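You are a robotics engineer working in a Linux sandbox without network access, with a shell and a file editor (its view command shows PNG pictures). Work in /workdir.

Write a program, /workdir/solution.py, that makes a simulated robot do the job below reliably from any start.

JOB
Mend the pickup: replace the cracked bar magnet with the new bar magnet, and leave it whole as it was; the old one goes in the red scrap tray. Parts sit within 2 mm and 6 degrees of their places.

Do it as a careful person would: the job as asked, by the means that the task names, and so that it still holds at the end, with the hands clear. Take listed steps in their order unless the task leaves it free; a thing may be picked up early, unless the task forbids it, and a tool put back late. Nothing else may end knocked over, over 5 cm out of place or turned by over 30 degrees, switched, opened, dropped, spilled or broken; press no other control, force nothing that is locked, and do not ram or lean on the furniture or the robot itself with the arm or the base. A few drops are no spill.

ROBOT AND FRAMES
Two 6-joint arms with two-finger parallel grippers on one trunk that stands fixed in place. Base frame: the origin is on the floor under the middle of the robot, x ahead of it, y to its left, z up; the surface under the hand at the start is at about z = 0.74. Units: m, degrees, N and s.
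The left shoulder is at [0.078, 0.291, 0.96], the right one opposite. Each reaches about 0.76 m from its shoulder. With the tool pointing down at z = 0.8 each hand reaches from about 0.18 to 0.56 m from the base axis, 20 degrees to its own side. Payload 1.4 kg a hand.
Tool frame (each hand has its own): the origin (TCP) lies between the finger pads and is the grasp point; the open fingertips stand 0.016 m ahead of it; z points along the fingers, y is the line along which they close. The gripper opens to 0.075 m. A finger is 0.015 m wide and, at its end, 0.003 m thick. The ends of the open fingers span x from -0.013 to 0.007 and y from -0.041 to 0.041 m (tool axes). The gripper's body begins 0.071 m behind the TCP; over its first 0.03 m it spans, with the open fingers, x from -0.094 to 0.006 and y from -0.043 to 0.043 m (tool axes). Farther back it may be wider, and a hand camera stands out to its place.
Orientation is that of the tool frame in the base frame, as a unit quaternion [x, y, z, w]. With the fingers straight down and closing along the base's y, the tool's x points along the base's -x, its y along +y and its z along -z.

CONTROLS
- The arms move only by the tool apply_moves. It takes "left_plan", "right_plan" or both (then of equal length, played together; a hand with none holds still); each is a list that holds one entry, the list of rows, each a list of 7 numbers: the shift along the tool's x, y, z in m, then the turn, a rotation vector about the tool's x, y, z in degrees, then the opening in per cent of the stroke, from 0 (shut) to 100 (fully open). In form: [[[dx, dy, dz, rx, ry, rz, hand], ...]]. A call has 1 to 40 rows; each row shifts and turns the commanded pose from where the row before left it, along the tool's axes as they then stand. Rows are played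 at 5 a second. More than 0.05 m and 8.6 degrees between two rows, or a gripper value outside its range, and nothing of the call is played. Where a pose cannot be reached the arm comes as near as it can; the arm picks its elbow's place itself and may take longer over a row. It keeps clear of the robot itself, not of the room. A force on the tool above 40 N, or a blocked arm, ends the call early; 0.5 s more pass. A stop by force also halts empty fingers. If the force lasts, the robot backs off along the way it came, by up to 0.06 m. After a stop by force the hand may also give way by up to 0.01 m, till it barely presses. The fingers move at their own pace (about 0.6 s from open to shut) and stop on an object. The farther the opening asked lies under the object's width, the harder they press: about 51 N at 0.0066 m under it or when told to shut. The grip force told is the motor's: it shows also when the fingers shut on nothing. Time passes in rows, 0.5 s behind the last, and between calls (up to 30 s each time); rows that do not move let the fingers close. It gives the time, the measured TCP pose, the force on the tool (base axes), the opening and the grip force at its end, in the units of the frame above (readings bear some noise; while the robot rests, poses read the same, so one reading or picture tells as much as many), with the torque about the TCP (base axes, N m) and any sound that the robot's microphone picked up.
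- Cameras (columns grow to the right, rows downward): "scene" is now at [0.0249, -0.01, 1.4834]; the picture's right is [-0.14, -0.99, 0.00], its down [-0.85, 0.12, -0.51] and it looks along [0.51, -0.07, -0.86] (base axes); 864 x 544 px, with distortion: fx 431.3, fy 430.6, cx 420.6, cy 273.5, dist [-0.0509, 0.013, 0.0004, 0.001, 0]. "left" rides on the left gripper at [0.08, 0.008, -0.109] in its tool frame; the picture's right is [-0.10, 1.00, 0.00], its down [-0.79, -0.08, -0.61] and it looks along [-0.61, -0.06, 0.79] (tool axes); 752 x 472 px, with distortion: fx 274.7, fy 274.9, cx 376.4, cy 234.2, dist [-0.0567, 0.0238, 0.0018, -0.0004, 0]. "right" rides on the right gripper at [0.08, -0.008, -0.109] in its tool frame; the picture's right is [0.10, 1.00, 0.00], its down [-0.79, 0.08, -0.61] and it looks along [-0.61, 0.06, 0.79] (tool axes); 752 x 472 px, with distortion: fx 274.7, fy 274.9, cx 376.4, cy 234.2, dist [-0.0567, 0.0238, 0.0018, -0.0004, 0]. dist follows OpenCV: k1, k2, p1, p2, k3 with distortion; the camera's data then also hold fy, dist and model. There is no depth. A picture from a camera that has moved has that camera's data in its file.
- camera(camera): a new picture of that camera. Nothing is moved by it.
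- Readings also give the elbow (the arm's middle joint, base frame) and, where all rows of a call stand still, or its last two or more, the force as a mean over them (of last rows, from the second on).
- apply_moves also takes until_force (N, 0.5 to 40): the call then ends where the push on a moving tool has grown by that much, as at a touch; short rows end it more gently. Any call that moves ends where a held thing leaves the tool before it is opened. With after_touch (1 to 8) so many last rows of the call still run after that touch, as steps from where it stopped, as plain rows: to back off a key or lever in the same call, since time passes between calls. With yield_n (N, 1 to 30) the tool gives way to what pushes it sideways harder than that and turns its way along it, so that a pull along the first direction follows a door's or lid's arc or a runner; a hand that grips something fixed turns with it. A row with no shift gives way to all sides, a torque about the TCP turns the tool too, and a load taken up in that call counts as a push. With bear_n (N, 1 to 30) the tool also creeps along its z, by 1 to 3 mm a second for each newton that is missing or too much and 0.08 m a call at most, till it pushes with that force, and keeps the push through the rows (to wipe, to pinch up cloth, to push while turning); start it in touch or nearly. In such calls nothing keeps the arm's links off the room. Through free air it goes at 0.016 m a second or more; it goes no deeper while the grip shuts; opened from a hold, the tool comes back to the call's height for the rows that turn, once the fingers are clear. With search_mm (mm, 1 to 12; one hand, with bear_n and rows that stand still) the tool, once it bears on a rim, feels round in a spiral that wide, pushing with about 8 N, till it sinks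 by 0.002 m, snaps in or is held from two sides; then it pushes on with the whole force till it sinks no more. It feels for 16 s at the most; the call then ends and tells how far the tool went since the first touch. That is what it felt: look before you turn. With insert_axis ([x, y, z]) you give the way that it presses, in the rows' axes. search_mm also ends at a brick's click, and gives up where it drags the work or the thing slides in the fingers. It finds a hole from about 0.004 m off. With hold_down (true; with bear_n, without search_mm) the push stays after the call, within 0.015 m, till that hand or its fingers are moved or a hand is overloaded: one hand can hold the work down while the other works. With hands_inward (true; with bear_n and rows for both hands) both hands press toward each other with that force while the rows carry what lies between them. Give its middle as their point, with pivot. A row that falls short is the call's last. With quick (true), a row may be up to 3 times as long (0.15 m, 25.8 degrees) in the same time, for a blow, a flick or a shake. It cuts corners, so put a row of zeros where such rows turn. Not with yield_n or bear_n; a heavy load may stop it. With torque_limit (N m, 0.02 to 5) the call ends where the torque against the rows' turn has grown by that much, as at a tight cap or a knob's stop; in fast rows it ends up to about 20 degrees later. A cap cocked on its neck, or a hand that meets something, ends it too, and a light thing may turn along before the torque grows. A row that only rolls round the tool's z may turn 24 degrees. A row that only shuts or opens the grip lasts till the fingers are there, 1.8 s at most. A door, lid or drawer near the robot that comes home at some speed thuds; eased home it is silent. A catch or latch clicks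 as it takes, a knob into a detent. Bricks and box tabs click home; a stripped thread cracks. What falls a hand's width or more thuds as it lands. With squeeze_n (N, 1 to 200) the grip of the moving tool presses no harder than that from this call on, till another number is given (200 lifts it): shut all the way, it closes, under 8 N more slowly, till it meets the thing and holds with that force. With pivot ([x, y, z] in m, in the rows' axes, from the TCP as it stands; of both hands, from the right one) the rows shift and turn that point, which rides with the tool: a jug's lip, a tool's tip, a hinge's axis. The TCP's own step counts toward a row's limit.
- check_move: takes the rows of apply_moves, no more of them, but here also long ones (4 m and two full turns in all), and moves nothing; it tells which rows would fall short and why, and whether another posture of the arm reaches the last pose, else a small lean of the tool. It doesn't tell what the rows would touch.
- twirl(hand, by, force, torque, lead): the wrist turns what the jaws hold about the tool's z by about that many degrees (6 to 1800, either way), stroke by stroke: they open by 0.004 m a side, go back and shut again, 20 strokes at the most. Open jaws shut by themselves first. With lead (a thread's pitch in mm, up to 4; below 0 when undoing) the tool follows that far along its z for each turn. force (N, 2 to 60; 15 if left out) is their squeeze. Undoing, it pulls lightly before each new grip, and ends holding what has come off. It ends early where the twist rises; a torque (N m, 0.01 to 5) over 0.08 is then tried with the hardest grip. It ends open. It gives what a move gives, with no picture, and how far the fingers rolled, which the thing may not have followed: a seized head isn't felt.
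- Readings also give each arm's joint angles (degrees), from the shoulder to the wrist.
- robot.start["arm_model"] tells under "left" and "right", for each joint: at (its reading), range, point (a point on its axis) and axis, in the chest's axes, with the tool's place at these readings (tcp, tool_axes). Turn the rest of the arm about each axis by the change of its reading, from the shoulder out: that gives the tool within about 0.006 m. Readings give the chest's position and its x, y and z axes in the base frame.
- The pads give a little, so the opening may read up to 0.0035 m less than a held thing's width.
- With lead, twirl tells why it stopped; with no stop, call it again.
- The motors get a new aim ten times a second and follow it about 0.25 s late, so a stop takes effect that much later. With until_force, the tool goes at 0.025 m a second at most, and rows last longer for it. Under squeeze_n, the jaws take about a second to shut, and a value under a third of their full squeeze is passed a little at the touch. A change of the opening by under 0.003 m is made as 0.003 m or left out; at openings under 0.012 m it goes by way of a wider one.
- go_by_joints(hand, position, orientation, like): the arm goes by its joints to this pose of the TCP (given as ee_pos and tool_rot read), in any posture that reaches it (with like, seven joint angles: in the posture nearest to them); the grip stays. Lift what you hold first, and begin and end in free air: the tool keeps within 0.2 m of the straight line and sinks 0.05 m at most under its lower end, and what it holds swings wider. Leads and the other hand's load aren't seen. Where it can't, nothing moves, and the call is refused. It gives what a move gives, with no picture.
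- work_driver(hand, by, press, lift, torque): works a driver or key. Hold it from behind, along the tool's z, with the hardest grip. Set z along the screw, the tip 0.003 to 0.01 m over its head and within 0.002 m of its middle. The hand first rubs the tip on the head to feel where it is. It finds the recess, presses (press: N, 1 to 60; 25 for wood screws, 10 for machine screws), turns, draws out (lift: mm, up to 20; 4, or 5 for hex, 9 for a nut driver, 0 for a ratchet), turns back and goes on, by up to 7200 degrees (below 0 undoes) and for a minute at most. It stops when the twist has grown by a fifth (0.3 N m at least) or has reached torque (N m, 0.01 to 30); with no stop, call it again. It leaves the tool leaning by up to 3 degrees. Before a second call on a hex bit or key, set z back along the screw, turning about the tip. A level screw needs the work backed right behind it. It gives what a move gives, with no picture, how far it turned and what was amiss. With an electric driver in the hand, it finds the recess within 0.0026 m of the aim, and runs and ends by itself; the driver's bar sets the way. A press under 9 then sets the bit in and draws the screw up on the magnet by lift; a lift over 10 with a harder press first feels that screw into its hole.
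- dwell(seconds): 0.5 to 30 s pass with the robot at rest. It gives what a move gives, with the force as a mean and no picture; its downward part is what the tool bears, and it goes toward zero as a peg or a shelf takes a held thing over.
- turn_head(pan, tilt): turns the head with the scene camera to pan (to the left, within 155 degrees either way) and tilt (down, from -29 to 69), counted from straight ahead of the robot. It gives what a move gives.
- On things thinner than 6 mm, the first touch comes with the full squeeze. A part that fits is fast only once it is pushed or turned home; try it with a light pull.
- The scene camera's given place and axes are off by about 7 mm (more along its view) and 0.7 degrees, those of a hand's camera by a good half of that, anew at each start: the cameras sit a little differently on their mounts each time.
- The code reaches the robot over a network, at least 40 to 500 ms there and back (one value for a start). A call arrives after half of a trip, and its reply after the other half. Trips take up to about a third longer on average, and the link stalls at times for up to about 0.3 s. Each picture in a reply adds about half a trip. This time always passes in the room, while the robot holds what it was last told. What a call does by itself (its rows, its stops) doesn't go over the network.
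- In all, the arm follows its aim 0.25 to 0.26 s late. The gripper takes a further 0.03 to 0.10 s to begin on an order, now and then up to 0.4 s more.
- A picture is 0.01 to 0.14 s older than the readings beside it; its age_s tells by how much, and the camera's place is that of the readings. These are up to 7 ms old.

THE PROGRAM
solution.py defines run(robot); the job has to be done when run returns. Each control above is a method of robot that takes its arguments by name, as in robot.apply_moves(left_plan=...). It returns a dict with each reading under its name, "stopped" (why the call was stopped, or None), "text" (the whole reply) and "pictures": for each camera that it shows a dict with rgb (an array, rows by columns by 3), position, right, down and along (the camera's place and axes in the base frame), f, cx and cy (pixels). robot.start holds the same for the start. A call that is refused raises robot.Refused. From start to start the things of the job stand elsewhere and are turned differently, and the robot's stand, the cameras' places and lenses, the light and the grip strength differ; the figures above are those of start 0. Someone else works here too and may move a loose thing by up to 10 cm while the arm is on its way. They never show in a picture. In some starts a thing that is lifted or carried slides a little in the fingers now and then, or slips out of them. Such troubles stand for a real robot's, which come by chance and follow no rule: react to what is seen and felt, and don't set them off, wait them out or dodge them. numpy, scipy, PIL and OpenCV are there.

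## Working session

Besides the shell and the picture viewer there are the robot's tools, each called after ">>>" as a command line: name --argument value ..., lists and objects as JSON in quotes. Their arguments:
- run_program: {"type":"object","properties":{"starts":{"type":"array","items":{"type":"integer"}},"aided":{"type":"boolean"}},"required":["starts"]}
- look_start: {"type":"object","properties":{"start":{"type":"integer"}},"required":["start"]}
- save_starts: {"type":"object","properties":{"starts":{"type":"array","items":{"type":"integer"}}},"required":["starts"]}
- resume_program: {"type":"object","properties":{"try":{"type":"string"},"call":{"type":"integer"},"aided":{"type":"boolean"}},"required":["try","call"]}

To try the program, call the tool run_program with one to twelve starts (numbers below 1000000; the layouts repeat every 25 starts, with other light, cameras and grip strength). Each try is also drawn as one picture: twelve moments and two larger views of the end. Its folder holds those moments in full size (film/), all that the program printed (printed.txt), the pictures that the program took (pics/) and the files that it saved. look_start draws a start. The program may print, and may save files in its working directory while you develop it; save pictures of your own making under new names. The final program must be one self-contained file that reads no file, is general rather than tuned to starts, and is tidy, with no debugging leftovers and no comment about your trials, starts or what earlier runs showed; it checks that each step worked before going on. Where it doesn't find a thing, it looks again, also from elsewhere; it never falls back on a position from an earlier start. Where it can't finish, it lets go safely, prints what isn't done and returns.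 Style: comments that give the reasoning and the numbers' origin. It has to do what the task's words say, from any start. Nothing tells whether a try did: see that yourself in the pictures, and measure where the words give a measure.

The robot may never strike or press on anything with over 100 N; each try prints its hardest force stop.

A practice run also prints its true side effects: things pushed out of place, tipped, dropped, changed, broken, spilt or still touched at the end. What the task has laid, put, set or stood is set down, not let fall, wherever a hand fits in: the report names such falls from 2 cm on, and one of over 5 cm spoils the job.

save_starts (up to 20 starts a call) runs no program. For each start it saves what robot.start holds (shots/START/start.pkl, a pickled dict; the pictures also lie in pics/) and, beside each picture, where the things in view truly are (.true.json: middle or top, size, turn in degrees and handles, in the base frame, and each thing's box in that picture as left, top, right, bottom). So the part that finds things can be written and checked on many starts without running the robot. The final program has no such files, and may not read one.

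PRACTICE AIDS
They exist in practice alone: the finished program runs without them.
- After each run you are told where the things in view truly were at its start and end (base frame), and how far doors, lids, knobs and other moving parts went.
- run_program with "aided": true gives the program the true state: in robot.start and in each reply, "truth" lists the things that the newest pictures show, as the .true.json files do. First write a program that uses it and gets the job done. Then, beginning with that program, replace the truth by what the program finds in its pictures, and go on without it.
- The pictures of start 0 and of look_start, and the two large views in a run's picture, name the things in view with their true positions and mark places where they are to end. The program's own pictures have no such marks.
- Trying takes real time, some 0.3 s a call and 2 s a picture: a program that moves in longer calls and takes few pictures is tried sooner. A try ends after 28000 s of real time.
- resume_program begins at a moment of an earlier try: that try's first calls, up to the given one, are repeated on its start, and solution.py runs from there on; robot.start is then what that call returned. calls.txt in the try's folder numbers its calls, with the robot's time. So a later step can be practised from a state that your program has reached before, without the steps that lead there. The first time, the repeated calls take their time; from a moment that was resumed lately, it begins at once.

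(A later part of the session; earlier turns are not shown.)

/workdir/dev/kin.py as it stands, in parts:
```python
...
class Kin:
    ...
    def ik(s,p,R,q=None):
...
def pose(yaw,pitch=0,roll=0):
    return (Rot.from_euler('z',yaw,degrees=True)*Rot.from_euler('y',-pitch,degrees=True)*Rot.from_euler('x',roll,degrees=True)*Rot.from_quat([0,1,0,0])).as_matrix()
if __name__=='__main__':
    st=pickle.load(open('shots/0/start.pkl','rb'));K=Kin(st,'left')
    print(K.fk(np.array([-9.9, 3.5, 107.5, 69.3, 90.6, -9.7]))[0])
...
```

```bash
cd /workdir; head -75 runs/005_start0/printed.txt | cut -c1-170
```

```text
2.1 cmd [ 0.3  -0.33  0.95] err [-0.8  0.5  1. ] [-0.3  0.3 -0.2] None [3.5, 0.6, 1.3] [-5.7, 3.5, 0.0, 107.7, 69.2, 90.4, -5.6] []
5.0 cmd [0.45 0.13 0.86] err [-2.6  1.6  2.4] [0.4 0.  0.1] None [-2.6, 1.5, 0.0] [21.7, 33.6, 0.0, 87.0, 51.9, 71.9, -67.0] []
5.8 cmd [0.45 0.13 0.86] err [-2.6  1.6  2.5] [ 0.4 -0.1  0.2] None [-2.1, 0.6, -0.4] [21.7, 33.6, 0.0, 87.0, 51.9, 71.9, -66.9] []
axis 0
6.6 cmd [0.451 0.13  0.86 ] err [-3.1  1.4  2.6] [ 0.4 -0.1  0.1] None [-2.7, 1.0, 1.3] [21.7, 33.6, 0.0, 86.9, 51.9, 71.9, -66.9] []
7.3 cmd [0.452 0.13  0.86 ] err [-2.4  1.3  1. ] [ 0.4 -0.1  0.2] None [-1.6, 0.0, -0.9] [21.6, 34.1, 0.0, 86.5, 52.0, 71.9, -67.0] []
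8.1 cmd [0.453 0.13  0.86 ] err [-2.4  0.8  1.7] [ 0.4 -0.1  0.1] None [-2.6, 0.3, -0.2] [21.6, 34.1, 0.0, 86.2, 52.0, 71.9, -67.0] []
8.9 cmd [0.454 0.13  0.86 ] err [-1.9  1.1  1.5] [ 0.3 -0.1  0.1] None [-1.0, 0.1, -0.2] [21.5, 34.4, 0.0, 85.9, 52.0, 71.9, -67.1] []
9.7 cmd [0.455 0.13  0.86 ] err [-0.4  0.6  2.6] [ 0.4 -0.4  0.2] None [-0.5, 0.4, 0.3] [21.5, 34.6, 0.0, 85.3, 52.2, 71.9, -67.1] []
10.4 cmd [0.456 0.13  0.86 ] err [-1.   0.7  2.6] [ 0.3 -0.4  0.3] None [-2.7, 0.1, 0.8] [21.4, 34.7, 0.0, 85.1, 52.2, 71.9, -67.2] []
11.2 cmd [0.457 0.13  0.86 ] err [-0.8  0.7  1.6] [ 0.4 -0.4  0.2] None [-2.8, 2.1, -1.2] [21.4, 35.1, 0.0, 84.7, 52.3, 71.9, -67.2] []
12.0 cmd [0.458 0.13  0.86 ] err [-0.3  0.3  2.5] [ 0.3 -0.4  0.3] None [-1.3, 0.2, 0.7] [21.3, 35.3, 0.0, 84.2, 52.6, 71.9, -67.2] []
12.8 cmd [0.457 0.13  0.86 ] err [0.6 0.2 2.5] [ 0.3 -0.4  0.3] None [-1.0, 0.0, -0.7] [21.4, 35.3, 0.0, 84.2, 52.5, 71.9, -67.2] []
13.5 cmd [0.456 0.13  0.86 ] err [1.6 0.3 2.4] [ 0.3 -0.4  0.3] None [0.5, -0.1, -0.2] [21.4, 35.2, 0.0, 84.3, 52.5, 71.9, -67.2] []
14.3 cmd [0.455 0.13  0.86 ] err [2.3 0.  2.3] [ 0.3 -0.4  0.3] None [0.2, -1.0, 0.0] [21.4, 35.2, 0.0, 84.3, 52.5, 71.9, -67.2] []
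15.1 cmd [0.454 0.13  0.86 ] err [1.  0.8 0.7] [ 0.5 -0.1  0.2] None [1.3, 0.5, 0.0] [21.4, 35.2, 0.0, 84.8, 52.5, 71.9, -67.2] []
15.9 cmd [0.453 0.13  0.86 ] err [ 1.3  1.2 -0.2] [0.5 0.1 0.1] None [1.7, 0.8, 0.2] [21.4, 35.2, 0.0, 84.9, 52.5, 71.9, -67.2] []
16.7 cmd [0.452 0.13  0.86 ] err [ 0.9  1.5 -1. ] [0.5 0.3 0.2] None [1.8, -1.3, 0.8] [21.4, 35.2, 0.0, 85.2, 52.5, 71.9, -67.2] []
17.4 cmd [0.451 0.13  0.86 ] err [ 1.5  1.1 -1.2] [0.6 0.3 0.1] None [1.9, -0.4, -0.1] [21.5, 35.2, 0.0, 85.3, 52.5, 71.9, -67.2] []
18.2 cmd [0.45 0.13 0.86] err [ 0.6  1.8 -3.4] [0.7 0.6 0.1] None [2.1, -0.6, 0.4] [21.5, 35.1, 0.0, 85.8, 52.3, 71.8, -67.2] []
axis 1
19.0 cmd [0.45  0.131 0.86 ] err [-0.3  1.5 -4.5] [0.7 0.8 0.2] None [1.8, -0.5, -0.5] [21.4, 35.1, 0.0, 86.0, 52.3, 71.8, -67.2] []
19.7 cmd [0.45  0.132 0.86 ] err [-1.   1.6 -5.7] [0.8 1.  0.2] None [3.2, -1.0, 0.5] [21.4, 35.1, 0.0, 86.3, 52.1, 71.8, -67.2] []
20.5 cmd [0.45  0.133 0.86 ] err [-1.   0.8 -5.8] [0.7 0.9 0.2] None [1.3, -0.4, -0.7] [21.4, 35.1, 0.0, 86.3, 52.1, 71.8, -67.2] []
21.3 cmd [0.45  0.134 0.86 ] err [-0.7  0.1 -5.6] [0.7 0.9 0.2] None [1.5, -0.6, -0.4] [21.3, 35.1, 0.0, 86.3, 52.1, 71.8, -67.3] []
22.1 cmd [0.45  0.135 0.86 ] err [-0.8 -0.5 -5.6] [0.7 0.9 0.2] None [1.7, -0.3, 1.1] [21.2, 35.1, 0.0, 86.4, 52.1, 71.8, -67.3] []
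22.8 cmd [0.45  0.136 0.86 ] err [-0.9  0.4 -6. ] [0.7 0.9 0.2] None [2.5, -1.6, -0.1] [21.0, 35.0, 0.0, 86.5, 52.1, 71.8, -67.5] []
23.6 cmd [0.45  0.137 0.86 ] err [-0.9 -0.2 -6.1] [0.7 0.9 0.2] None [2.5, -1.2, -0.3] [21.0, 35.0, 0.0, 86.6, 52.1, 71.8, -67.6] []
24.4 cmd [0.45  0.138 0.86 ] err [-0.8  0.1 -6.4] [0.9 0.9 0.2] None [1.7, -1.4, -1.0] [20.8, 35.0, 0.0, 86.7, 52.1, 71.8, -67.8] []
25.1 cmd [0.45  0.137 0.86 ] err [-0.8  1.1 -6.2] [0.9 0.9 0.2] None [2.3, -1.0, 0.1] [20.8, 34.9, 0.0, 86.7, 52.1, 71.8, -67.8] []
25.9 cmd [0.45  0.136 0.86 ] err [-1.   1.7 -6.2] [0.8 1.  0.2] None [1.7, -0.8, 0.2] [20.9, 34.9, 0.0, 86.7, 52.1, 71.8, -67.8] []
26.7 cmd [0.45  0.135 0.86 ] err [-1.2  1.8 -6.2] [0.9 0.9 0.1] None [-1.0, 0.5, -1.0] [21.0, 35.0, 0.0, 86.7, 52.1, 71.8, -67.7] []
27.4 cmd [0.45  0.134 0.86 ] err [-1.2  2.6 -6. ] [0.8 1.  0.1] None [1.4, -0.3, -0.4] [21.0, 34.9, 0.0, 86.7, 52.1, 71.8, -67.7] []
28.2 cmd [0.45  0.133 0.86 ] err [-1.6  3.2 -6.1] [0.8 1.  0.1] None [1.3, -0.3, -0.1] [21.1, 34.9, 0.0, 86.7, 52.1, 71.8, -67.7] []
29.0 cmd [0.45  0.132 0.86 ] err [-1.6  4.1 -5.9] [ 0.8  1.  -0. ] None [0.8, 0.0, -0.6] [21.1, 34.9, 0.0, 86.7, 52.1, 71.8, -67.7] []
29.8 cmd [0.45  0.131 0.86 ] err [-1.9  4.1 -6. ] [ 0.8  1.  -0. ] None [1.6, -0.2, 0.2] [21.2, 34.9, 0.0, 86.7, 52.1, 71.8, -67.7] []
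30.5 cmd [0.45 0.13 0.86] err [-2.2  4.6 -5.9] [ 0.8  1.  -0.2] None [-0.4, 0.1, 0.1] [21.3, 34.9, 0.0, 86.7, 52.1, 71.8, -67.6] []
axis 2
31.3 cmd [0.45  0.13  0.861] err [-2.1  4.7 -6.8] [ 0.8  1.  -0.2] None [0.0, 0.2, -1.4] [21.3, 34.9, 0.0, 86.7, 52.1, 71.8, -67.6] []
32.1 cmd [0.45  0.13  0.862] err [-2.1  4.6 -7.7] [ 0.8  1.  -0.2] None [0.5, 0.7, -0.9] [21.3, 34.9, 0.0, 86.6, 52.1, 71.8, -67.6] []
32.9 cmd [0.45  0.13  0.863] err [-2.   4.6 -8.5] [ 0.8  0.8 -0.1] None [-0.5, -0.3, -0.3] [21.3, 34.9, 0.0, 86.6, 52.1, 71.8, -67.6] []
33.6 cmd [0.45  0.13  0.864] err [-1.7  4.2 -9. ] [ 0.8  0.8 -0.1] None [-1.2, -0.1, -2.0] [21.3, 34.9, 0.0, 86.5, 52.1, 71.8, -67.6] []
34.4 cmd [0.45  0.13  0.865] err [-0.2  3.9 -8.5] [ 0.7  0.7 -0.1] None [-1.4, 0.3, -1.5] [21.3, 34.9, 0.0, 86.2, 52.3, 71.8, -67.6] []
35.2 cmd [0.45  0.13  0.866] err [-0.3  3.7 -9.4] [ 0.7  0.7 -0.1] None [0.0, 1.4, -1.7] [21.3, 34.9, 0.0, 86.2, 52.3, 71.8, -67.6] []
36.0 cmd [0.45  0.13  0.867] err [ -1.4   4.3 -10. ] [ 0.8  0.8 -0.1] None [0.6, -0.7, -0.7] [21.3, 34.9, 0.0, 86.1, 52.5, 71.8, -67.6] []
36.7 cmd [0.45  0.13  0.868] err [ -1.4   4.2 -11. ] [ 0.7  0.7 -0.1] None [0.9, 0.8, -2.4] [21.3, 34.8, 0.0, 86.1, 52.5, 71.8, -67.6] []
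37.5 cmd [0.45  0.13  0.867] err [-1.3  4.2 -9.9] [ 0.7  0.7 -0.1] None [-0.2, 0.0, -1.2] [21.3, 34.8, 0.0, 86.1, 52.5, 71.8, -67.6] []
38.3 cmd [0.45  0.13  0.866] err [-1.3  4.  -8.9] [ 0.7  0.7 -0.1] None [-1.8, 0.3, -1.3] [21.3, 34.9, 0.0, 86.1, 52.5, 71.8, -67.6] []
39.0 cmd [0.45  0.13  0.865] err [-1.3  3.9 -7.8] [ 0.7  0.7 -0.1] None [0.5, 1.2, -0.8] [21.4, 34.8, 0.0, 86.1, 52.5, 71.8, -67.6] []
39.8 cmd [0.45  0.13  0.864] err [-1.2  3.9 -6.8] [ 0.7  0.7 -0.1] None [-0.4, 0.2, -0.3] [21.4, 34.9, 0.0, 86.1, 52.5, 71.8, -67.6] []
40.6 cmd [0.45  0.13  0.863] err [-1.2  4.  -5.7] [ 0.7  0.7 -0.1] None [0.6, 0.0, 0.1] [21.3, 34.8, 0.0, 86.1, 52.5, 71.8, -67.6] []
41.4 cmd [0.45  0.13  0.862] err [-0.9  3.4 -4.9] [ 0.7  0.7 -0.1] None [0.5, -0.8, 0.6] [21.4, 34.8, 0.0, 86.1, 52.5, 71.8, -67.5] []
42.1 cmd [0.45  0.13  0.861] err [-0.8  3.5 -3.9] [ 0.7  0.7 -0.1] None [0.6, -0.9, -0.6] [21.4, 34.8, 0.0, 86.1, 52.5, 71.8, -67.5] []
42.9 cmd [0.45 0.13 0.86] err [-0.7  3.5 -2.9] [ 0.7  0.7 -0.1] None [0.4, -1.3, 0.0] [21.4, 34.8, 0.0, 86.1, 52.5, 71.8, -67.5] []
43.7 cmd [0.48 0.13 0.86] err [-0.1 -1.4  4.7] [ 0.2 -0.7  0. ] None [-3.3, 0.8, -0.8] [20.5, 39.9, 0.0, 76.1, 56.2, 71.7, -68.3] []
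44.4 cmd [0.45 0.13 0.86] err [ 1.2  3.1 -4.9] [0.7 0.9 0. ] None [4.4, -2.4, 0.3] [21.3, 35.5, 0.0, 85.5, 52.5, 71.7, -67.5] []
45.2 cmd [0.45 0.16 0.86] err [ 0.2 -0.7 -3.6] [0.7 0.8 0.2] None [4.7, -1.8, -0.6] [17.9, 33.5, 0.0, 88.5, 52.5, 71.4, -70.8] []
46.2 cmd [0.45 0.13 0.86] err [-2.4  2.1  2.4] [ 0.   0.4 -0.2] None [-1.8, 1.4, 1.3] [21.5, 33.7, 0.0, 86.7, 52.4, 71.4, -67.5] []
47.1 cmd [0.45 0.13 0.89] err [-1.2  1.8 -9.5] [ 0.4  1.2 -0.2] None [-3.1, 0.6, -0.8] [21.4, 33.7, 0.0, 82.4, 57.5, 71.4, -67.5] []
48.1 cmd [0.45 0.13 0.86] err [2.4 1.6 6.5] [-0.2 -0.5  0. ] None [-0.7, 1.0, 0.7] [21.3, 33.7, 0.0, 85.8, 52.4, 71.4, -67.5] []
48.9 cmd [0.42 0.13 0.86] err [-0.9  1.7 -4.6] [ 0.2  1.  -0.3] None [4.5, -1.0, -0.9] [22.9, 29.3, 0.0, 95.4, 48.4, 71.4, -66.0] []
49.7 cmd [0.45 0.13 0.86] err [-1.7 -0.9  2.7] [-0.4 -0.5  0.1] None [-4.8, 1.3, -0.4] [21.7, 33.3, 0.0, 87.4, 51.1, 71.4, -66.9] []
50.4 cmd [0.45 0.1  0.86] err [-1.3  0.5  1.9] [-0.6 -0.3 -0.3] None [-4.1, 1.6, -0.7] [25.2, 35.7, 0.0, 83.8, 51.2, 71.5, -63.6] []
51.2 cmd [0.45 0.13 0.86] err [ 2.3 -2.3 -5.9] [0.1 0.3 0. ] None [2.5, -1.4, -0.2] [21.8, 35.5, 0.0, 85.8, 51.3, 71.4, -66.8] []
52.2 cmd [0.45 0.13 0.83] err [ 1.8 -2.   8.7] [-0.4 -0.6  0.1] None [0.0, -0.9, 0.5] [21.8, 35.6, 0.0, 89.4, 46.5, 71.5, -66.8] []
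53.2 cmd [0.45 0.13 0.86] err [ -4.8   1.1 -11.7] [0.6 1.5 0.1] None [1.6, -1.2, -1.6] [21.7, 35.4, 0.0, 87.3, 51.2, 71.5, -66.9] []
53.9 cmd [0.48 0.13 0.86] err [-0.7  0.   3.2] [-0.  -0.6  0.2] None [-4.9, 1.2, -0.7] [20.3, 39.8, 0.0, 76.6, 55.8, 71.5, -68.3] []
55.1 cmd [0.45 0.13 0.86] err [ 0.4  2.6 -4.1] [ 0.5  0.8 -0.1] None [3.2, -0.7, -0.2] [21.3, 35.1, 0.0, 85.9, 52.3, 71.5, -67.7] []
55.9 cmd [0.45 0.16 0.86] err [-0.9  0.3 -5.4] [0.6 0.9 0.2] None [2.6, -1.7, -1.7] [17.9, 33.4, 0.0, 89.0, 52.2, 71.4, -70.9] []
57.0 cmd [0.45 0.13 0.86] err [-3.9  3.4  1.4] [ 0.1  0.4 -0.3] None [-1.6, 0.4, 0.4] [21.3, 33.5, 0.0, 87.3, 52.2, 71.4, -67.7] []
58.0 cmd [0.45 0.13 0.89] err [-1.2  3.  -9.8] [ 0.3  0.9 -0.2] None [-1.6, -1.2, -1.6] [21.3, 33.5, 0.0, 82.9, 57.1, 71.3, -67.7] []
59.4 cmd [0.45 0.13 0.86] err [1.6 0.9 6.9] [-0.3 -0.5 -0.2] None [-0.3, 1.0, 1.5] [21.4, 33.5, 0.0, 86.0, 52.4, 71.3, -67.5] []
60.2 cmd [0.42 0.13 0.86] err [-0.6  2.  -5.5] [ 0.1  1.1 -0.3] None [3.3, -1.3, 0.6] [22.9, 29.4, 0.0, 95.4, 48.3, 71.3, -66.1] []
61.3 cmd [0.45 0.13 0.86] err [-1.9 -0.2  0.8] [-0.2 -0.1  0.2] None [-3.7, 0.4, -0.6] [21.7, 33.6, 0.0, 87.4, 51.2, 71.3, -66.9] []
62.1 cmd [0.45 0.1  0.86] err [-0.3  0.8  1.6] [-0.6 -0.3 -0.2] None [-3.4, 2.3, 0.6] [25.1, 35.8, 0.0, 83.7, 51.3, 71.4, -63.7] []
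```

```bash
cd /workdir; cat > dev/a1.py <<'E'
import re,sys;sys.path.insert(0,'dev')
from kin import *
st=pickle.load(open('shots/0/start.pkl','rb'));K=Kin(st,'left')
R=pose(-90,20);prev=None
for l in open('runs/005_start0/printed.txt').read().split('\n')[1:]:
    g=re.findall(r'\[([^\[\]]*)\]',l)
    if len(g)<5: continue
    v=[np.array(x.replace(',',' ').split(),float) for x in g[:5]]
    if v[0][0]>.55:break
    qr=v[4][K.use]
    qc=K.ik(v[0],R,qr);qm=K.ik(v[0]+v[1]/1000,Rot.from_rotvec(np.radians(v[2])).as_matrix()@R,qr)
    if prev is not None: print(v[0],'off',np.round(qc-qm,2),'moved',np.round(qm-prev,2),'rd',np.round(qm-qr,2))
    prev=qm
E
python3 dev/a1.py | awk 'NR<12 || NR>48'
```

```text
[0.45 0.13 0.86] off [-0.1   0.8  -0.67 -0.11 -0.44 -0.25] moved [ 0.02 -0.11  0.15 -0.17  0.05  0.12] rd [ 0.04 -0.22  0.23 -0.19  0.01  0.05]
[0.451 0.13  0.86 ] off [-0.15  0.89 -0.79 -0.09 -0.44 -0.2 ] moved [-0.    0.12 -0.22  0.13 -0.01 -0.11] rd [ 0.04 -0.09  0.11 -0.06 -0.01 -0.06]
[0.452 0.13  0.86 ] off [-0.13  0.64 -0.78  0.17 -0.45 -0.28] moved [-0.07  0.45 -0.34 -0.12  0.    0.03] rd [ 0.06 -0.15  0.17 -0.28 -0.    0.07]
[0.453 0.13  0.86 ] off [-0.19  0.64 -0.61 -0.01 -0.44 -0.24] moved [ 0.01  0.21 -0.5   0.32 -0.01 -0.09] rd [ 0.08  0.06 -0.04  0.05 -0.01 -0.02]
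[0.454 0.13  0.86 ] off [-0.09  0.58 -0.56  0.01 -0.34 -0.15] moved [-0.15  0.27 -0.39  0.12 -0.11 -0.14] rd [ 0.02  0.04 -0.13  0.17 -0.13 -0.07]
[0.455 0.13  0.86 ] off [-0.16  0.55 -0.26  0.03 -0.56 -0.3 ] moved [ 0.02  0.24 -0.64  0.13  0.22  0.1 ] rd [ 0.05  0.08 -0.17  0.1   0.09  0.03]
[0.456 0.13  0.86 ] off [-0.14  0.72 -0.56  0.22 -0.48 -0.39] moved [-0.07  0.03 -0.04 -0.04 -0.09  0.05] rd [ 0.08  0.01 -0.01  0.06  0.    0.18]
[0.457 0.13  0.86 ] off [-0.16  0.57 -0.55  0.29 -0.56 -0.3 ] moved [-0.02  0.36 -0.36  0.08  0.08 -0.14] rd [ 0.06 -0.03  0.03  0.04  0.08  0.04]
[0.458 0.13  0.86 ] off [-0.15  0.54 -0.29  0.14 -0.48 -0.41] moved [-0.06  0.24 -0.6   0.3  -0.09  0.06] rd [ 0.1   0.01 -0.07  0.04 -0.01  0.09]
[0.457 0.13  0.86 ] off [-0.12  0.35  0.03  0.01 -0.48 -0.38] moved [ 0.02 -0.01  0.02 -0.01  0.    0.02] rd [ 0.01 -0.   -0.04  0.13 -0.    0.11]
[0.456 0.13  0.86 ] off [-0.06  0.14  0.34 -0.12 -0.47 -0.31] moved [-0.01 -0.    0.02 -0.02 -0.   -0.01] rd [ 0.    0.1  -0.12  0.11 -0.01  0.1 ]
[0.45 0.13 0.86] off [ 0.25 -0.64  0.42 -0.82 -0.35  0.42] moved [-0.    0.02 -0.03  0.01 -0.   -0.01] rd [-0.01  0.02  0.03 -0.07  0.01 -0.02]
[0.48 0.13 0.86] off [-0.34  0.78 -0.24  0.14 -0.47 -0.29] moved [ -0.83   5.09 -10.14   3.81  -0.06  -0.77] rd [ 0.06  0.01 -0.11  0.04  0.05  0.01]
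[0.45 0.13 0.86] off [ 0.32 -1.35  1.12 -0.98 -0.28  0.38] moved [ 0.76 -4.37  9.44 -3.65 -0.01  0.81] rd [ 0.02  0.04 -0.06  0.08  0.04  0.02]
[0.45 0.16 0.86] off [-0.26 -1.16  1.06 -0.73 -0.47 -0.44] moved [-3.32 -2.02  2.93  0.02 -0.29 -3.28] rd [ 0.09  0.02 -0.13  0.11  0.05  0.04]
[0.45 0.13 0.86] off [ 0.21  0.42 -0.09 -0.83  0.2   0.41] moved [ 3.44  0.24 -1.72 -0.17 -0.19  3.25] rd [-0.07  0.06 -0.05  0.04 -0.13 -0.01]
[0.45 0.13 0.89] off [ 0.2  -1.31 -0.06 -0.02  0.12  0.41] moved [ 0.01  0.07 -4.4   5.23  0.08  0.  ] rd [ 0.04  0.13 -0.15  0.16 -0.05 -0.01]
[0.45 0.13 0.86] off [ 0.32  0.52  0.67 -0.76  0.05  0.34] moved [-0.13 -0.16  3.64 -5.3   0.07  0.07] rd [ 0.01 -0.03  0.09 -0.04  0.02  0.06]
[0.42 0.13 0.86] off [ 0.27 -0.97  0.43 -0.64  0.28  0.57] moved [ 1.67 -4.49  9.66 -4.1  -0.01  1.46] rd [ 0.09 -0.12  0.15 -0.14  0.    0.02]
[0.45 0.13 0.86] off [-0.13  1.03 -1.07  0.74  0.15 -0.26] moved [-1.22  3.98 -7.93  2.61 -0.09 -0.86] rd [ 0.07 -0.14  0.22 -0.23 -0.09  0.06]
[0.45 0.1  0.86] off [ 0.16  0.86 -1.02  0.56  0.48  0.41] moved [ 3.42  2.48 -3.76  0.37  0.2   3.19] rd [-0.01 -0.06  0.06  0.04  0.01 -0.05]
[0.45 0.13 0.86] off [-0.17 -1.32  0.76  0.3  -0.   -0.18] moved [-3.38 -0.13  1.93  0.07 -0.05 -3.28] rd [ 0.01  0.01 -0.01  0.01  0.07 -0.13]
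[0.45 0.13 0.83] off [-0.1   0.86  0.64 -0.72  0.12 -0.23] moved [-0.06  0.12  3.59 -4.75 -0.12  0.06] rd [-0.06  0.03 -0.01  0.05 -0.16 -0.07]
[0.45 0.13 0.86] off [-0.1  -1.21 -0.74  0.41 -0.03 -0.21] moved [ 0.   -0.23 -2.09  4.65  0.15 -0.02] rd [ 0.04 -0.   -0.   -0.   -0.01  0.01]
[0.48 0.13 0.86] off [-0.11  0.94 -0.87  0.59 -0.25 -0.3 ] moved [ -1.41   4.36 -10.68   4.59   0.04  -1.4 ] rd [ 0.04 -0.05  0.02 -0.01  0.03  0.01]
[0.45 0.13 0.86] off [ 0.28 -1.03  0.77 -0.8  -0.12  0.42] moved [ 1.02 -4.53  9.16 -3.38  0.06  0.76] rd [ 0.06  0.12 -0.12  0.1   0.09  0.17]
[0.45 0.16 0.86] off [-0.12 -1.07  0.48 -0.35 -0.33 -0.31] moved [-3.5  -1.79  3.17 -0.18 -0.27 -3.37] rd [-0.04  0.03 -0.05  0.02 -0.08  0.01]
[0.45 0.13 0.86] off [ 0.26  0.71 -0.78 -0.52  0.13  0.58] moved [ 3.52  0.04 -1.61 -0.1   0.02  3.2 ] rd [ 0.08 -0.02  0.04 -0.07 -0.06  0.01]
[0.45 0.13 0.89] off [ 0.34 -0.94 -0.74  0.55  0.12  0.56] moved [-0.08 -0.02 -4.42  4.97  0.01  0.02] rd [-0.   -0.04  0.02 -0.01  0.05  0.03]
[0.45 0.13 0.86] off [ 0.24  0.66  0.53 -0.76  0.15  0.44] moved [ 0.11  0.07  3.11 -4.73 -0.04  0.12] rd [ 0.    0.02  0.03 -0.04  0.01 -0.05]
[0.42 0.13 0.86] off [ 0.39 -1.13  0.45 -0.59  0.43  0.67] moved [ 1.47 -4.18  9.49 -4.15 -0.05  1.46] rd [-0.03 -0.06  0.12 -0.09 -0.04  0.01]
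[0.45 0.13 0.86] off [-0.06  0.6  -0.8   0.46  0.11 -0.3 ] moved [-1.17  4.24 -8.16  2.93  0.09 -0.72] rd [ 0.   -0.02 -0.04 -0.06  0.05  0.09]
[0.45 0.1  0.86] off [ 0.25  0.68 -0.79  0.52  0.48  0.4 ] moved [ 3.39  2.24 -3.73  0.14  0.16  3.17] rd [-0.    0.02 -0.07 -0.02  0.12  0.06]
[0.45 0.13 0.86] off [-0.22 -1.4   0.77  0.36  0.   -0.44] moved [-3.24 -0.24  2.15 -0.03 -0.05 -3.02] rd [ 0.05 -0.01 -0.02 -0.05  0.06  0.14]
[0.45 0.13 0.83] off [-0.17  0.66  0.78 -0.68  0.02 -0.29] moved [-0.04  0.24  3.46 -4.73 -0.02 -0.15] rd [ 0.01  0.03 -0.06  0.02  0.05 -0.01]
[0.45 0.13 0.86] off [-0.08 -1.21 -0.46  0.34 -0.01 -0.19] moved [-0.09 -0.43 -2.23  4.75  0.02 -0.1 ] rd [ 0.02  0.    0.01 -0.04  0.07 -0.01]
[0.48 0.13 0.86] off [-0.11  0.71 -0.31  0.42 -0.2  -0.4 ] moved [ -1.39   4.58 -10.95   4.69   0.01  -1.27] rd [ 0.03 -0.02 -0.04 -0.04  0.08  0.12]
[0.45 0.13 0.86] off [ 0.29 -1.23  0.68 -0.69  0.05  0.51] moved [ 1.02 -4.57  9.82 -3.66 -0.07  0.57] rd [ 0.05  0.01  0.08 -0.1   0.01  0.08]
[0.45 0.16 0.86] off [-0.17 -1.09  0.77 -0.47 -0.27 -0.36] moved [-3.45 -1.96  2.79  0.05 -0.15 -3.22] rd [ 0.    0.05 -0.04  0.05 -0.14  0.06]
[0.45 0.13 0.86] off [ 0.46  0.68 -0.63 -0.64  0.23  0.67] moved [ 3.28  0.05 -1.48 -0.1  -0.02  3.07] rd [-0.02  0.    0.08 -0.05 -0.07  0.03]
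[0.45 0.13 0.89] off [ 0.33 -1.08 -0.34  0.3   0.12  0.55] moved [ 0.13  0.1  -4.65  5.09  0.11  0.12] rd [ 0.01  0.   -0.07  0.04  0.05  0.15]
[0.45 0.13 0.86] off [ 0.28  0.52  0.89 -0.95  0.25  0.48] moved [ 0.05  0.06  3.14 -4.78 -0.14  0.07] rd [-0.04  0.06 -0.03  0.06 -0.09  0.02]
[0.42 0.13 0.86] off [ 0.13 -1.21  0.63 -0.73  0.34  0.41] moved [ 1.77 -4.24  9.67 -4.19  0.13  1.76] rd [0.03 0.02 0.04 0.06 0.04 0.08]
[0.45 0.13 0.86] off [-0.26  0.67 -0.72  0.44  0.17 -0.31] moved [-1.23  4.09 -8.07  2.81 -0.05 -0.98] rd [ 0.    0.01 -0.03  0.07 -0.   -0.1 ]
[0.45 0.1  0.86] off [ 0.15  0.7  -0.91  0.51  0.42  0.31] moved [ 3.29  2.29 -3.52  0.12  0.28  3.25] rd [ 0.09  0.    0.05 -0.11  0.08  0.15]
[0.45 0.13 0.86] off [-0.31 -1.14  0.39  0.26 -0.02 -0.43] moved [-3.25 -0.47  2.42  0.06 -0.1  -3.12] rd [ 0.05  0.03 -0.03  0.05  0.08  0.02]
[0.45 0.13 0.83] off [-0.26  0.8   0.71 -0.63 -0.03 -0.38] moved [-0.05  0.35  3.15 -4.88  0.02 -0.05] rd [ 0.1  -0.12  0.12 -0.03  0.1  -0.03]
[0.45 0.13 0.86] off [-0.14 -1.19 -0.62  0.5  -0.01 -0.25] moved [-0.12 -0.31 -2.14  4.64 -0.02 -0.13] rd [ 0.08 -0.02 -0.02  0.01  0.08  0.05]
```

```bash
cd /workdir; cat > dev/core0.py <<'E'
import numpy as np, pickle
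from scipy.spatial.transform import Rotation as Rot
np.set_printoptions(precision=4,suppress=True,linewidth=200)
class Kin:
    def __init__(s,start,h):
        m=start['arm_model'][h];use=[i for i,a in enumerate(m['axis']) if np.linalg.norm(a)>.5]
        C=np.array(start['chest axes']).T;c=np.array(start['chest position'])
        s.at=np.array(m['at'])[use];s.range=np.array(m['range'])[use]
        s.pt=np.array(m['point'])[use]@C.T+c;s.ax=np.array(m['axis'])[use]@C.T;s.ax/=np.linalg.norm(s.ax,axis=1)[:,None]
        s.tcp=C@np.array(m['tcp'])+c;s.R=Rot.from_matrix(C@np.array(m['tool_axes']).T).as_matrix();s.use=use
    def fk(s,q):
        R=np.eye(3);t=np.zeros(3);P=[];A=[]
        for a,p,d in zip(s.ax,s.pt,np.radians(q-s.at)):
            P.append(R@p+t);A.append(R@a)
            K=np.array([[0,-a[2],a[1]],[a[2],0,-a[0]],[-a[1],a[0],0]]);Q=np.eye(3)+np.sin(d)*K+(1-np.cos(d))*K@K
            t=t+R@(p-Q@p);R=R@Q
        p=R@s.tcp+t;P=np.array(P);A=np.array(A)
        return p,R@s.R,np.vstack([np.cross(A,p-P).T,A.T]),P
    def ik(s,p,R,q=None):
        q=s.at.copy() if q is None else q.copy()
        for i in range(60):
            pp,RR,J,_=s.fk(q)
            e=np.r_[p-pp,.2*Rot.from_matrix(R@RR.T).as_rotvec()];J[3:]*=.2
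            if np.linalg.norm(e)<1e-5:return q
            d=J.T@np.linalg.solve(J@J.T+1e-5*np.eye(6),e);d*=min(1,.4/np.abs(d).max())
            q=np.clip(q+np.degrees(d),s.range[:,0],s.range[:,1])
        return None
def pose(yaw,pitch=0,roll=0):
    return (Rot.from_euler('z',yaw,degrees=True)*Rot.from_euler('y',-pitch,degrees=True)*Rot.from_euler('x',roll,degrees=True)*Rot.from_quat([0,1,0,0])).as_matrix()
def rv(R): return Rot.from_matrix(R).as_rotvec()
def ex(v): return Rot.from_rotvec(v).as_matrix()
BAND=np.array([.22,.9,.7,.55,.42,.38])
LOG=[]
class Arm:
    def __init__(s,robot,h):
        s.r=robot;s.h=h;s.K=Kin(robot.start,h);s.g=100;s.read(robot.start);s.qc=s.q.copy()
    def read(s,o):
        s.o=o;s.p=np.array(o[s.h+'_ee_pos']);s.R=Rot.from_quat(o[s.h+'_tool_rot']).as_matrix()
        s.qr=np.array(o[s.h+'_joint angles'])[s.K.use]
        q=s.K.ik(s.p,s.R,s.qr);s.q=s.qr if q is None else q
    def play(s,Q,g=None,**kw):
        rows=[];p,R=s.K.fk(s.qc)[:2]
        if g is not None:s.g=g
        for q in Q:
            p2,R2=s.K.fk(q)[:2];rows.append([*map(float,R.T@(p2-p)),*map(float,np.degrees(rv(R.T@R2))),s.g]);p,R=p2,R2
        o=s.r.apply_moves(**{s.h+'_plan':[rows]},**kw);s.qc=Q[-1].copy();s.read(o)
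        s.extra=[l for l in o['text'].split('\n') if not l.startswith(('left_','right_','chest','head','t:','left joints','right joints'))]
        if s.extra or o['stopped']:print('  NOTE',o['stopped'],s.extra)
        LOG.append(('move',s.h,np.array(Q),s.g,kw,s.q.copy(),{k:v for k,v in o.items() if k!='pictures'}))
        return o
    def go(s,p,R,step=.03,g=None,quiet=False,**kw):
        p=np.array(p,float);w=rv(s.R.T@R)
        n=max(1,int(np.ceil(max(np.linalg.norm(p-s.p)/step,np.degrees(np.linalg.norm(w))/6))))
        Q=[];q=s.q;off=np.clip(s.qc-s.q,-BAND,BAND)
        for i in range(1,n+1):
            q2=s.K.ik(s.p+(p-s.p)*i/n,s.R@ex(w*i/n),q)
            if q2 is None: raise Exception('reach')
            d=q2-q;off=np.clip(off+d*8,-BAND,BAND);Q.append(q2+off);q=q2
        for i in range(0,len(Q),40): o=s.play(Q[i:i+40],g,**kw)
        if not quiet:print(o['t'],'goal',p,'err',(1000*(s.p-p)).round(1),np.degrees(rv(s.R@R.T)).round(1),o[s.h+'_wrist_force'],o[s.h+'_opening'],o[s.h+'_finger_force'])
        return o
    def settle(s,p,R,n=3):
        for i in range(n):
            s.go(p,R)
            if np.linalg.norm(s.p-p)<.001:break
    def grip(s,g,**kw):
        o=s.play([s.qc],g,**kw);print('grip',g,o[s.h+'_opening'],o[s.h+'_finger_force']);return o
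    def snap(s,tag='',cam=None):
        o=s.r.camera(camera=cam or s.h);pic=o['pictures'][cam or s.h]
        LOG.append(('pic',s.h,tag,pic,s.p.copy(),s.R.copy(),s.q.copy(),s.qc.copy(),s.o[s.h+'_opening'],o.get('truth')))
        return o
def save(): pickle.dump(LOG,open('log.pkl','wb'))
E
cat > dev/e1.py <<'E'
def run(robot):
    try: main(robot)
    finally: save()
def main(robot):
    L=Arm(robot,'left');Rr=Arm(robot,'right')
    L.go([.36,.08,.95],pose(0))
    Rr.go([.36,-.10,.94],pose(80,45))
    Rr.snap('side')
    L.grip(20)
    Rr.go([.36,-.04,.94],pose(80,45))
    Rr.snap('side')
    L.grip(100)
    Rr.go([0.30,-0.33,0.95],pose(0))
    R=pose(-90,20)
    L.go([.45,.12,.88],R)
    L.settle([.495,.08,.85],R)
    L.snap('a')
    L.settle([.495,.08,.815],R)
    L.snap('a')
    L.snap('a','scene')
E
cat dev/core0.py dev/e1.py > solution.py
```

```text
(no output)
```

>>> run_program --starts '[0]' --aided true

```text
start 0: the program ran to its end; ended at 22 s after 18 calls; force stops 0; side effects: none; picture: runs/006_start0/film.png
truly, at the start (base frame, m): new bar magnet middle [0.382, 0.03, 0.743], turned 75.0 degrees; wound bobbin middle [0.495, 0.08, 0.782], turned -90.0 degrees; pickup cover middle [0.495, 0.08, 0.779], turned -90.0 degrees; red scrap tray top [0.505, -0.21, 0.744], turned -90.0 degrees; magnet rest middle [0.425, -0.09, 0.744], turned -90.0 degrees; red scrap tray middle [0.505, -0.21, 0.752], turned -90.0 degrees; pickup leaflet middle [0.678, 0.198, 0.873], turned -88.0 degrees
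truly, at the end (base frame, m): new bar magnet middle [0.382, 0.03, 0.743], turned 75.0 degrees; wound bobbin middle [0.495, 0.08, 0.782], turned -90.0 degrees; pickup cover middle [0.495, 0.08, 0.779], turned -90.0 degrees; red scrap tray top [0.505, -0.21, 0.744], turned -90.0 degrees; magnet rest middle [0.425, -0.09, 0.744], turned -90.0 degrees; pickup leaflet middle [0.678, 0.198, 0.873], turned -88.0 degrees; red scrap tray middle [0.505, -0.21, 0.752], turned -90.0 degrees
1.4 goal [0.36 0.08 0.95] err [-0.9  0.1 -1.4] [ 0.2 -0.1  0.1] [-4.9, 2.4, -1.8] 0.075 0.1
5.0 goal [ 0.36 -0.1   0.94] err [-1.7 -0.1 -5.2] [-0.4  0.9 -0. ] [-1.7, -0.3, -0.1] 0.075 0.0
grip 20 0.0156 0.1
7.4 goal [ 0.36 -0.04  0.94] err [-0.7 -0.5 -2.1] [-0.2  0.4 -0.3] [-2.4, -0.5, -1.1] 0.075 0.0
grip 100 0.075 0.0
12.4 goal [ 0.3  -0.33  0.95] err [ 1.5  0.  -1.1] [0.1 0.3 0.1] [0.3, 1.1, -0.3] 0.075 0.1
16.2 goal [0.45 0.12 0.88] err [-1.5  1.8 -2.8] [0.5 0.6 0.2] [-4.9, 1.0, -1.4] 0.075 0.0
17.4 goal [0.495 0.08  0.85 ] err [-0.8  0.9 -0.3] [0.1 0.3 0. ] [-3.8, 1.9, 0.1] 0.075 0.0
18.2 goal [0.495 0.08  0.85 ] err [-0.5  1.1 -1.3] [ 0.2 -0.1  0.1] [4.0, -2.1, -1.6] 0.075 0.1
19.1 goal [0.495 0.08  0.85 ] err [-1.4 -0.2 -1.8] [-0.1  0.4 -0.2] [-5.1, 2.8, -0.8] 0.075 0.1
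20.2 goal [0.495 0.08  0.815] err [-2.1  0.8 -1.6] [0.3 0.4 0.2] [1.6, 0.2, 0.4] 0.075 0.0
21.0 goal [0.495 0.08  0.815] err [ 1.   1.5 -1.8] [-0.  -0.1  0.3] [-3.2, 2.0, -0.4] 0.075 0.0
21.8 goal [0.495 0.08  0.815] err [-1.1  0.7 -1.5] [0.1 0.3 0. ] [-2.7, 2.5, -0.5] 0.075 0.0
```

```bash
cd /workdir; ls runs/006_start0 runs/006_start0/pics; cat > dev/mont.py <<'E'
import sys
from PIL import Image
# mont.py out cols scale files[:x0,y0,x1,y1]
out=sys.argv[1];cols=int(sys.argv[2]);sc=float(sys.argv[3]);ims=[]
for f in sys.argv[4:]:
    f,*c=f.split(':');m=Image.open(f).convert('RGB')
    if c: m=m.crop(tuple(map(int,c[0].split(','))))
    ims.append(m.resize((int(m.width*sc),int(m.height*sc)),Image.LANCZOS))
w=max(m.width for m in ims);h=max(m.height for m in ims)
W=Image.new('RGB',(w*cols,h*((len(ims)+cols-1)//cols)))
for i,m in enumerate(ims):W.paste(m,(i%cols*w,i//cols*h))
W.save(out)
E
python3 dev/mont.py pics/m1.png 2 1 $(ls runs/006_start0/pics/*.png | grep -v 000_)
```

```text
runs/006_start0:
calls.txt
film
film.png
log.pkl
pics
printed.txt
solution.py

runs/006_start0/pics:
000_left.json
000_left.png
000_right.json
000_right.png
000_scene.json
000_scene.png
003_right.json
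003_right.png
007_right.json
007_right.png
016_left.json
016_left.png
020_left.json
020_left.png
021_scene.json
021_scene.png
```

View /workdir/pics/m1.png

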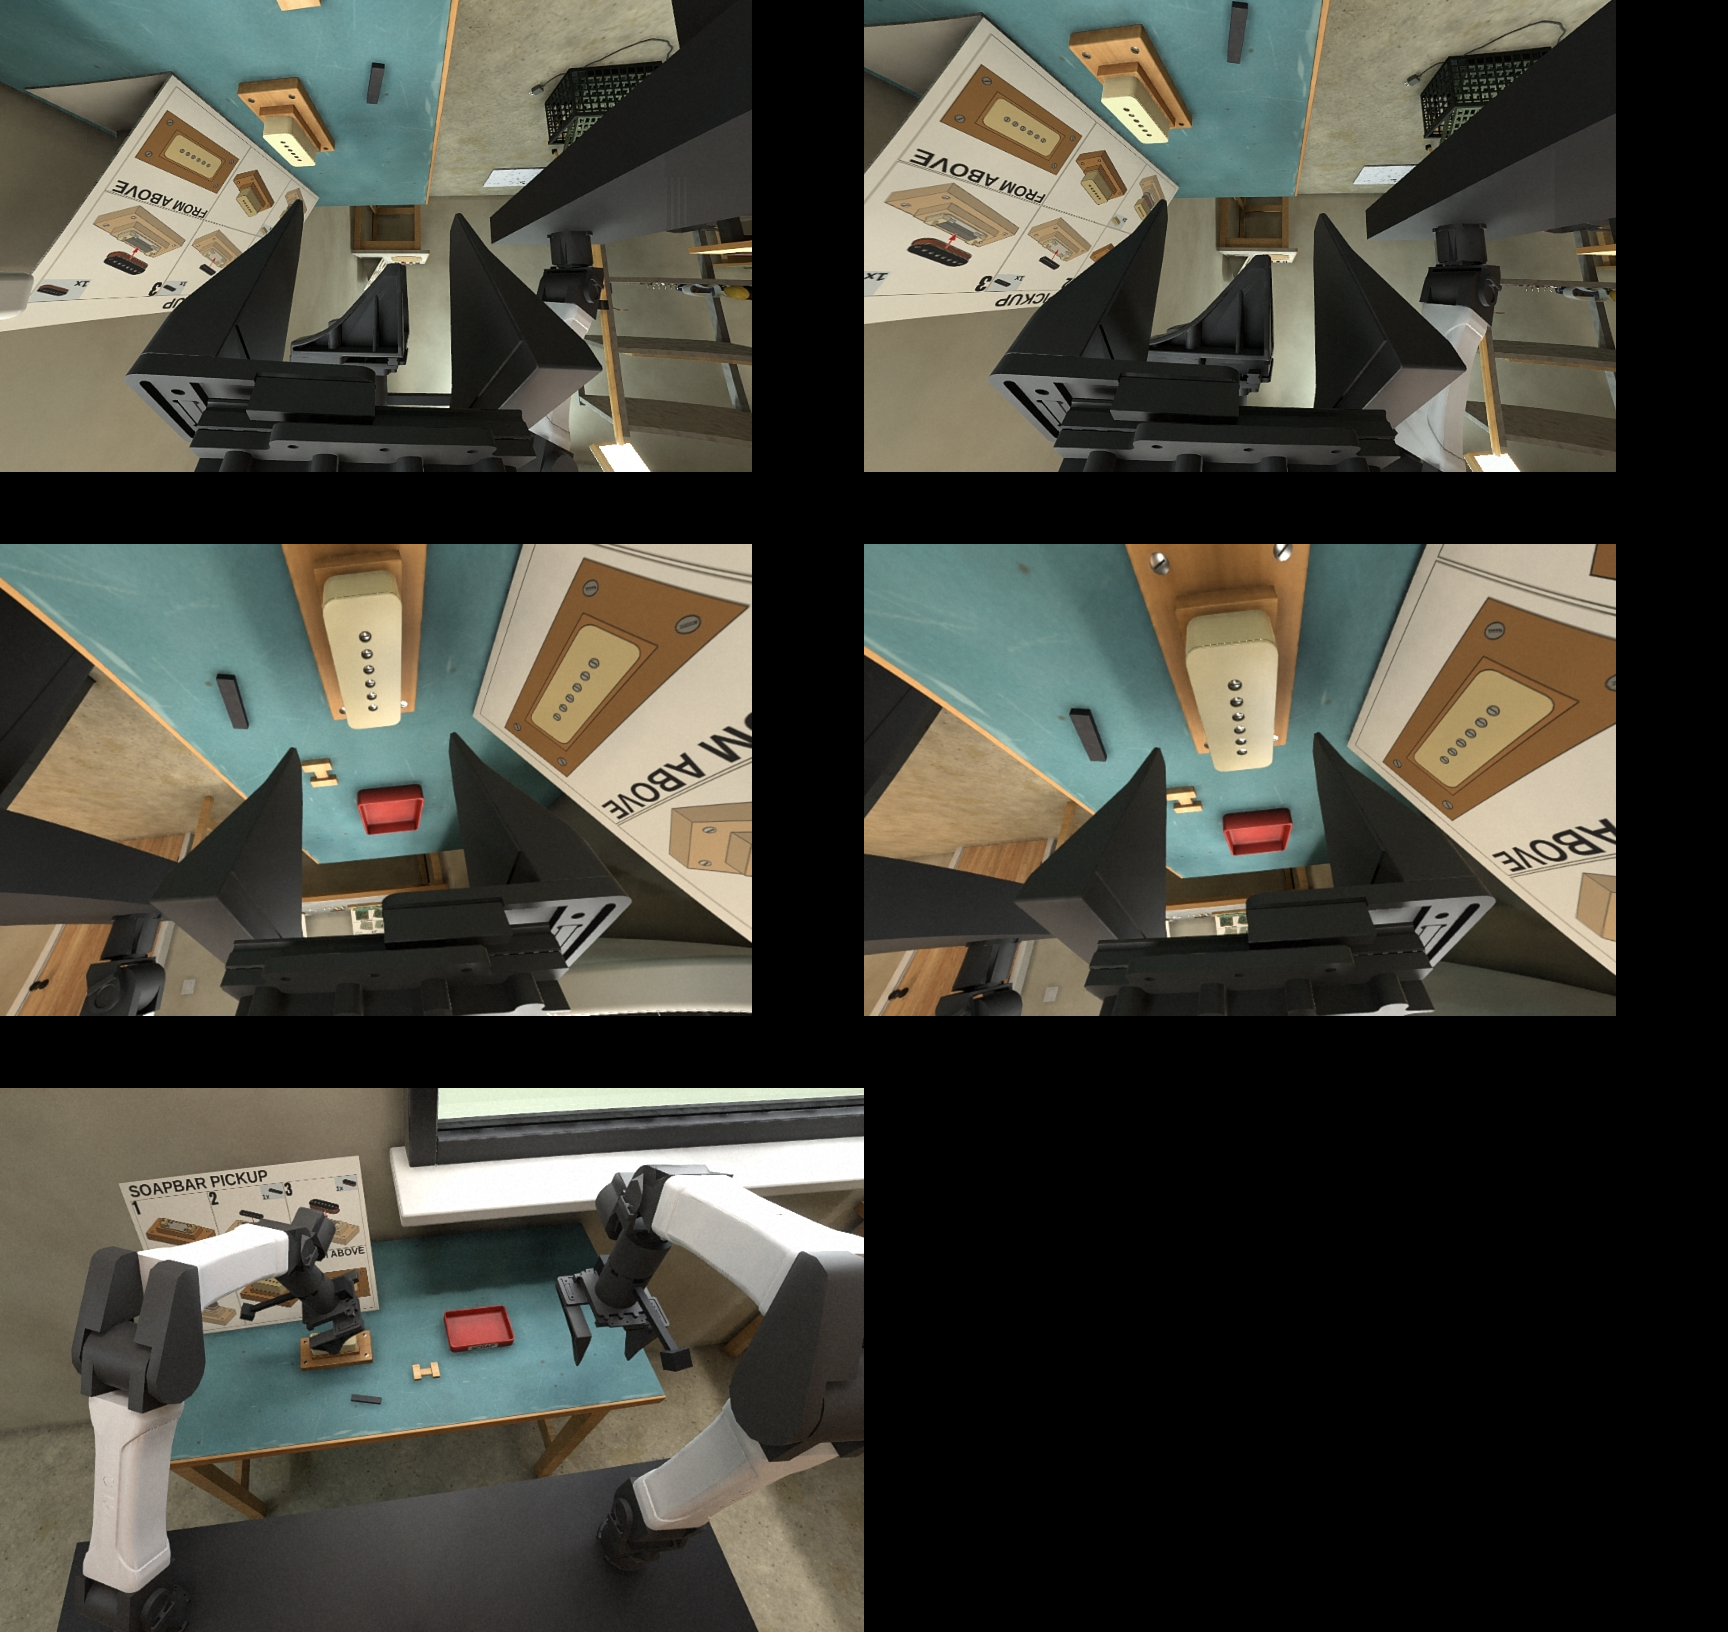

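```bash
cd /workdir; cat > dev/e1.py <<'E'
def run(robot):
    try: main(robot)
    finally: save()
def tr(o):
    for t in o.get('truth') or []:
        if 'centre' in t and not any(k in t['name'] for k in ('leaflet','tray','rest')): print('   T',t)
def views(L,tag,c=np.array([.495,.08,.775])):
    for yaw,pit,d in [(-90,20,(0,.0,.04)),(-90,10,(-.02,.03,.05)),(-45,20,(0,0,.04)),(0,20,(0,0,.04)),(45,10,(0,0,.04)),(80,-10,(0,0,.04))]:
        L.go(c+d+[0,0,.02],pose(yaw,pit),quiet=True);L.go(c+d,pose(yaw,pit));o=L.snap(tag)
    tr(o)
    L.go(c+[0,0,.07],pose(0,20));L.go(c+[0,0,.07],pose(-90,20))
def main(robot):
    L=Arm(robot,'left');Rr=Arm(robot,'right')
    Rr.go([0.30,-0.33,0.95],pose(0))
    R=pose(-90,20)
    L.go([.45,.12,.88],R)
    L.go([.495,.085,.83],R)
    L.settle([.495,.085,.795],R,1)
    L.snap('a')
    L.grip(0,squeeze_n=20)
    L.snap('a')
    L.go([.495,.085,.81],R,step=.005)
    tr(L.snap('a'))
    L.go([.495,.085,.85],R,step=.01)
    tr(L.snap('a'))
    L.go([.40,.25,.85],R)
    L.go([.40,.25,.80],R)
    L.go([.40,.25,.763],R,step=.005)
    tr(L.snap('a'))
    L.grip(100)
    L.go([.40,.25,.85],R)
    L.go([.495,.08,.85],R)
    views(L,'bobbin')
E
cat dev/core0.py dev/e1.py > solution.py
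```

```text
(no output)
```

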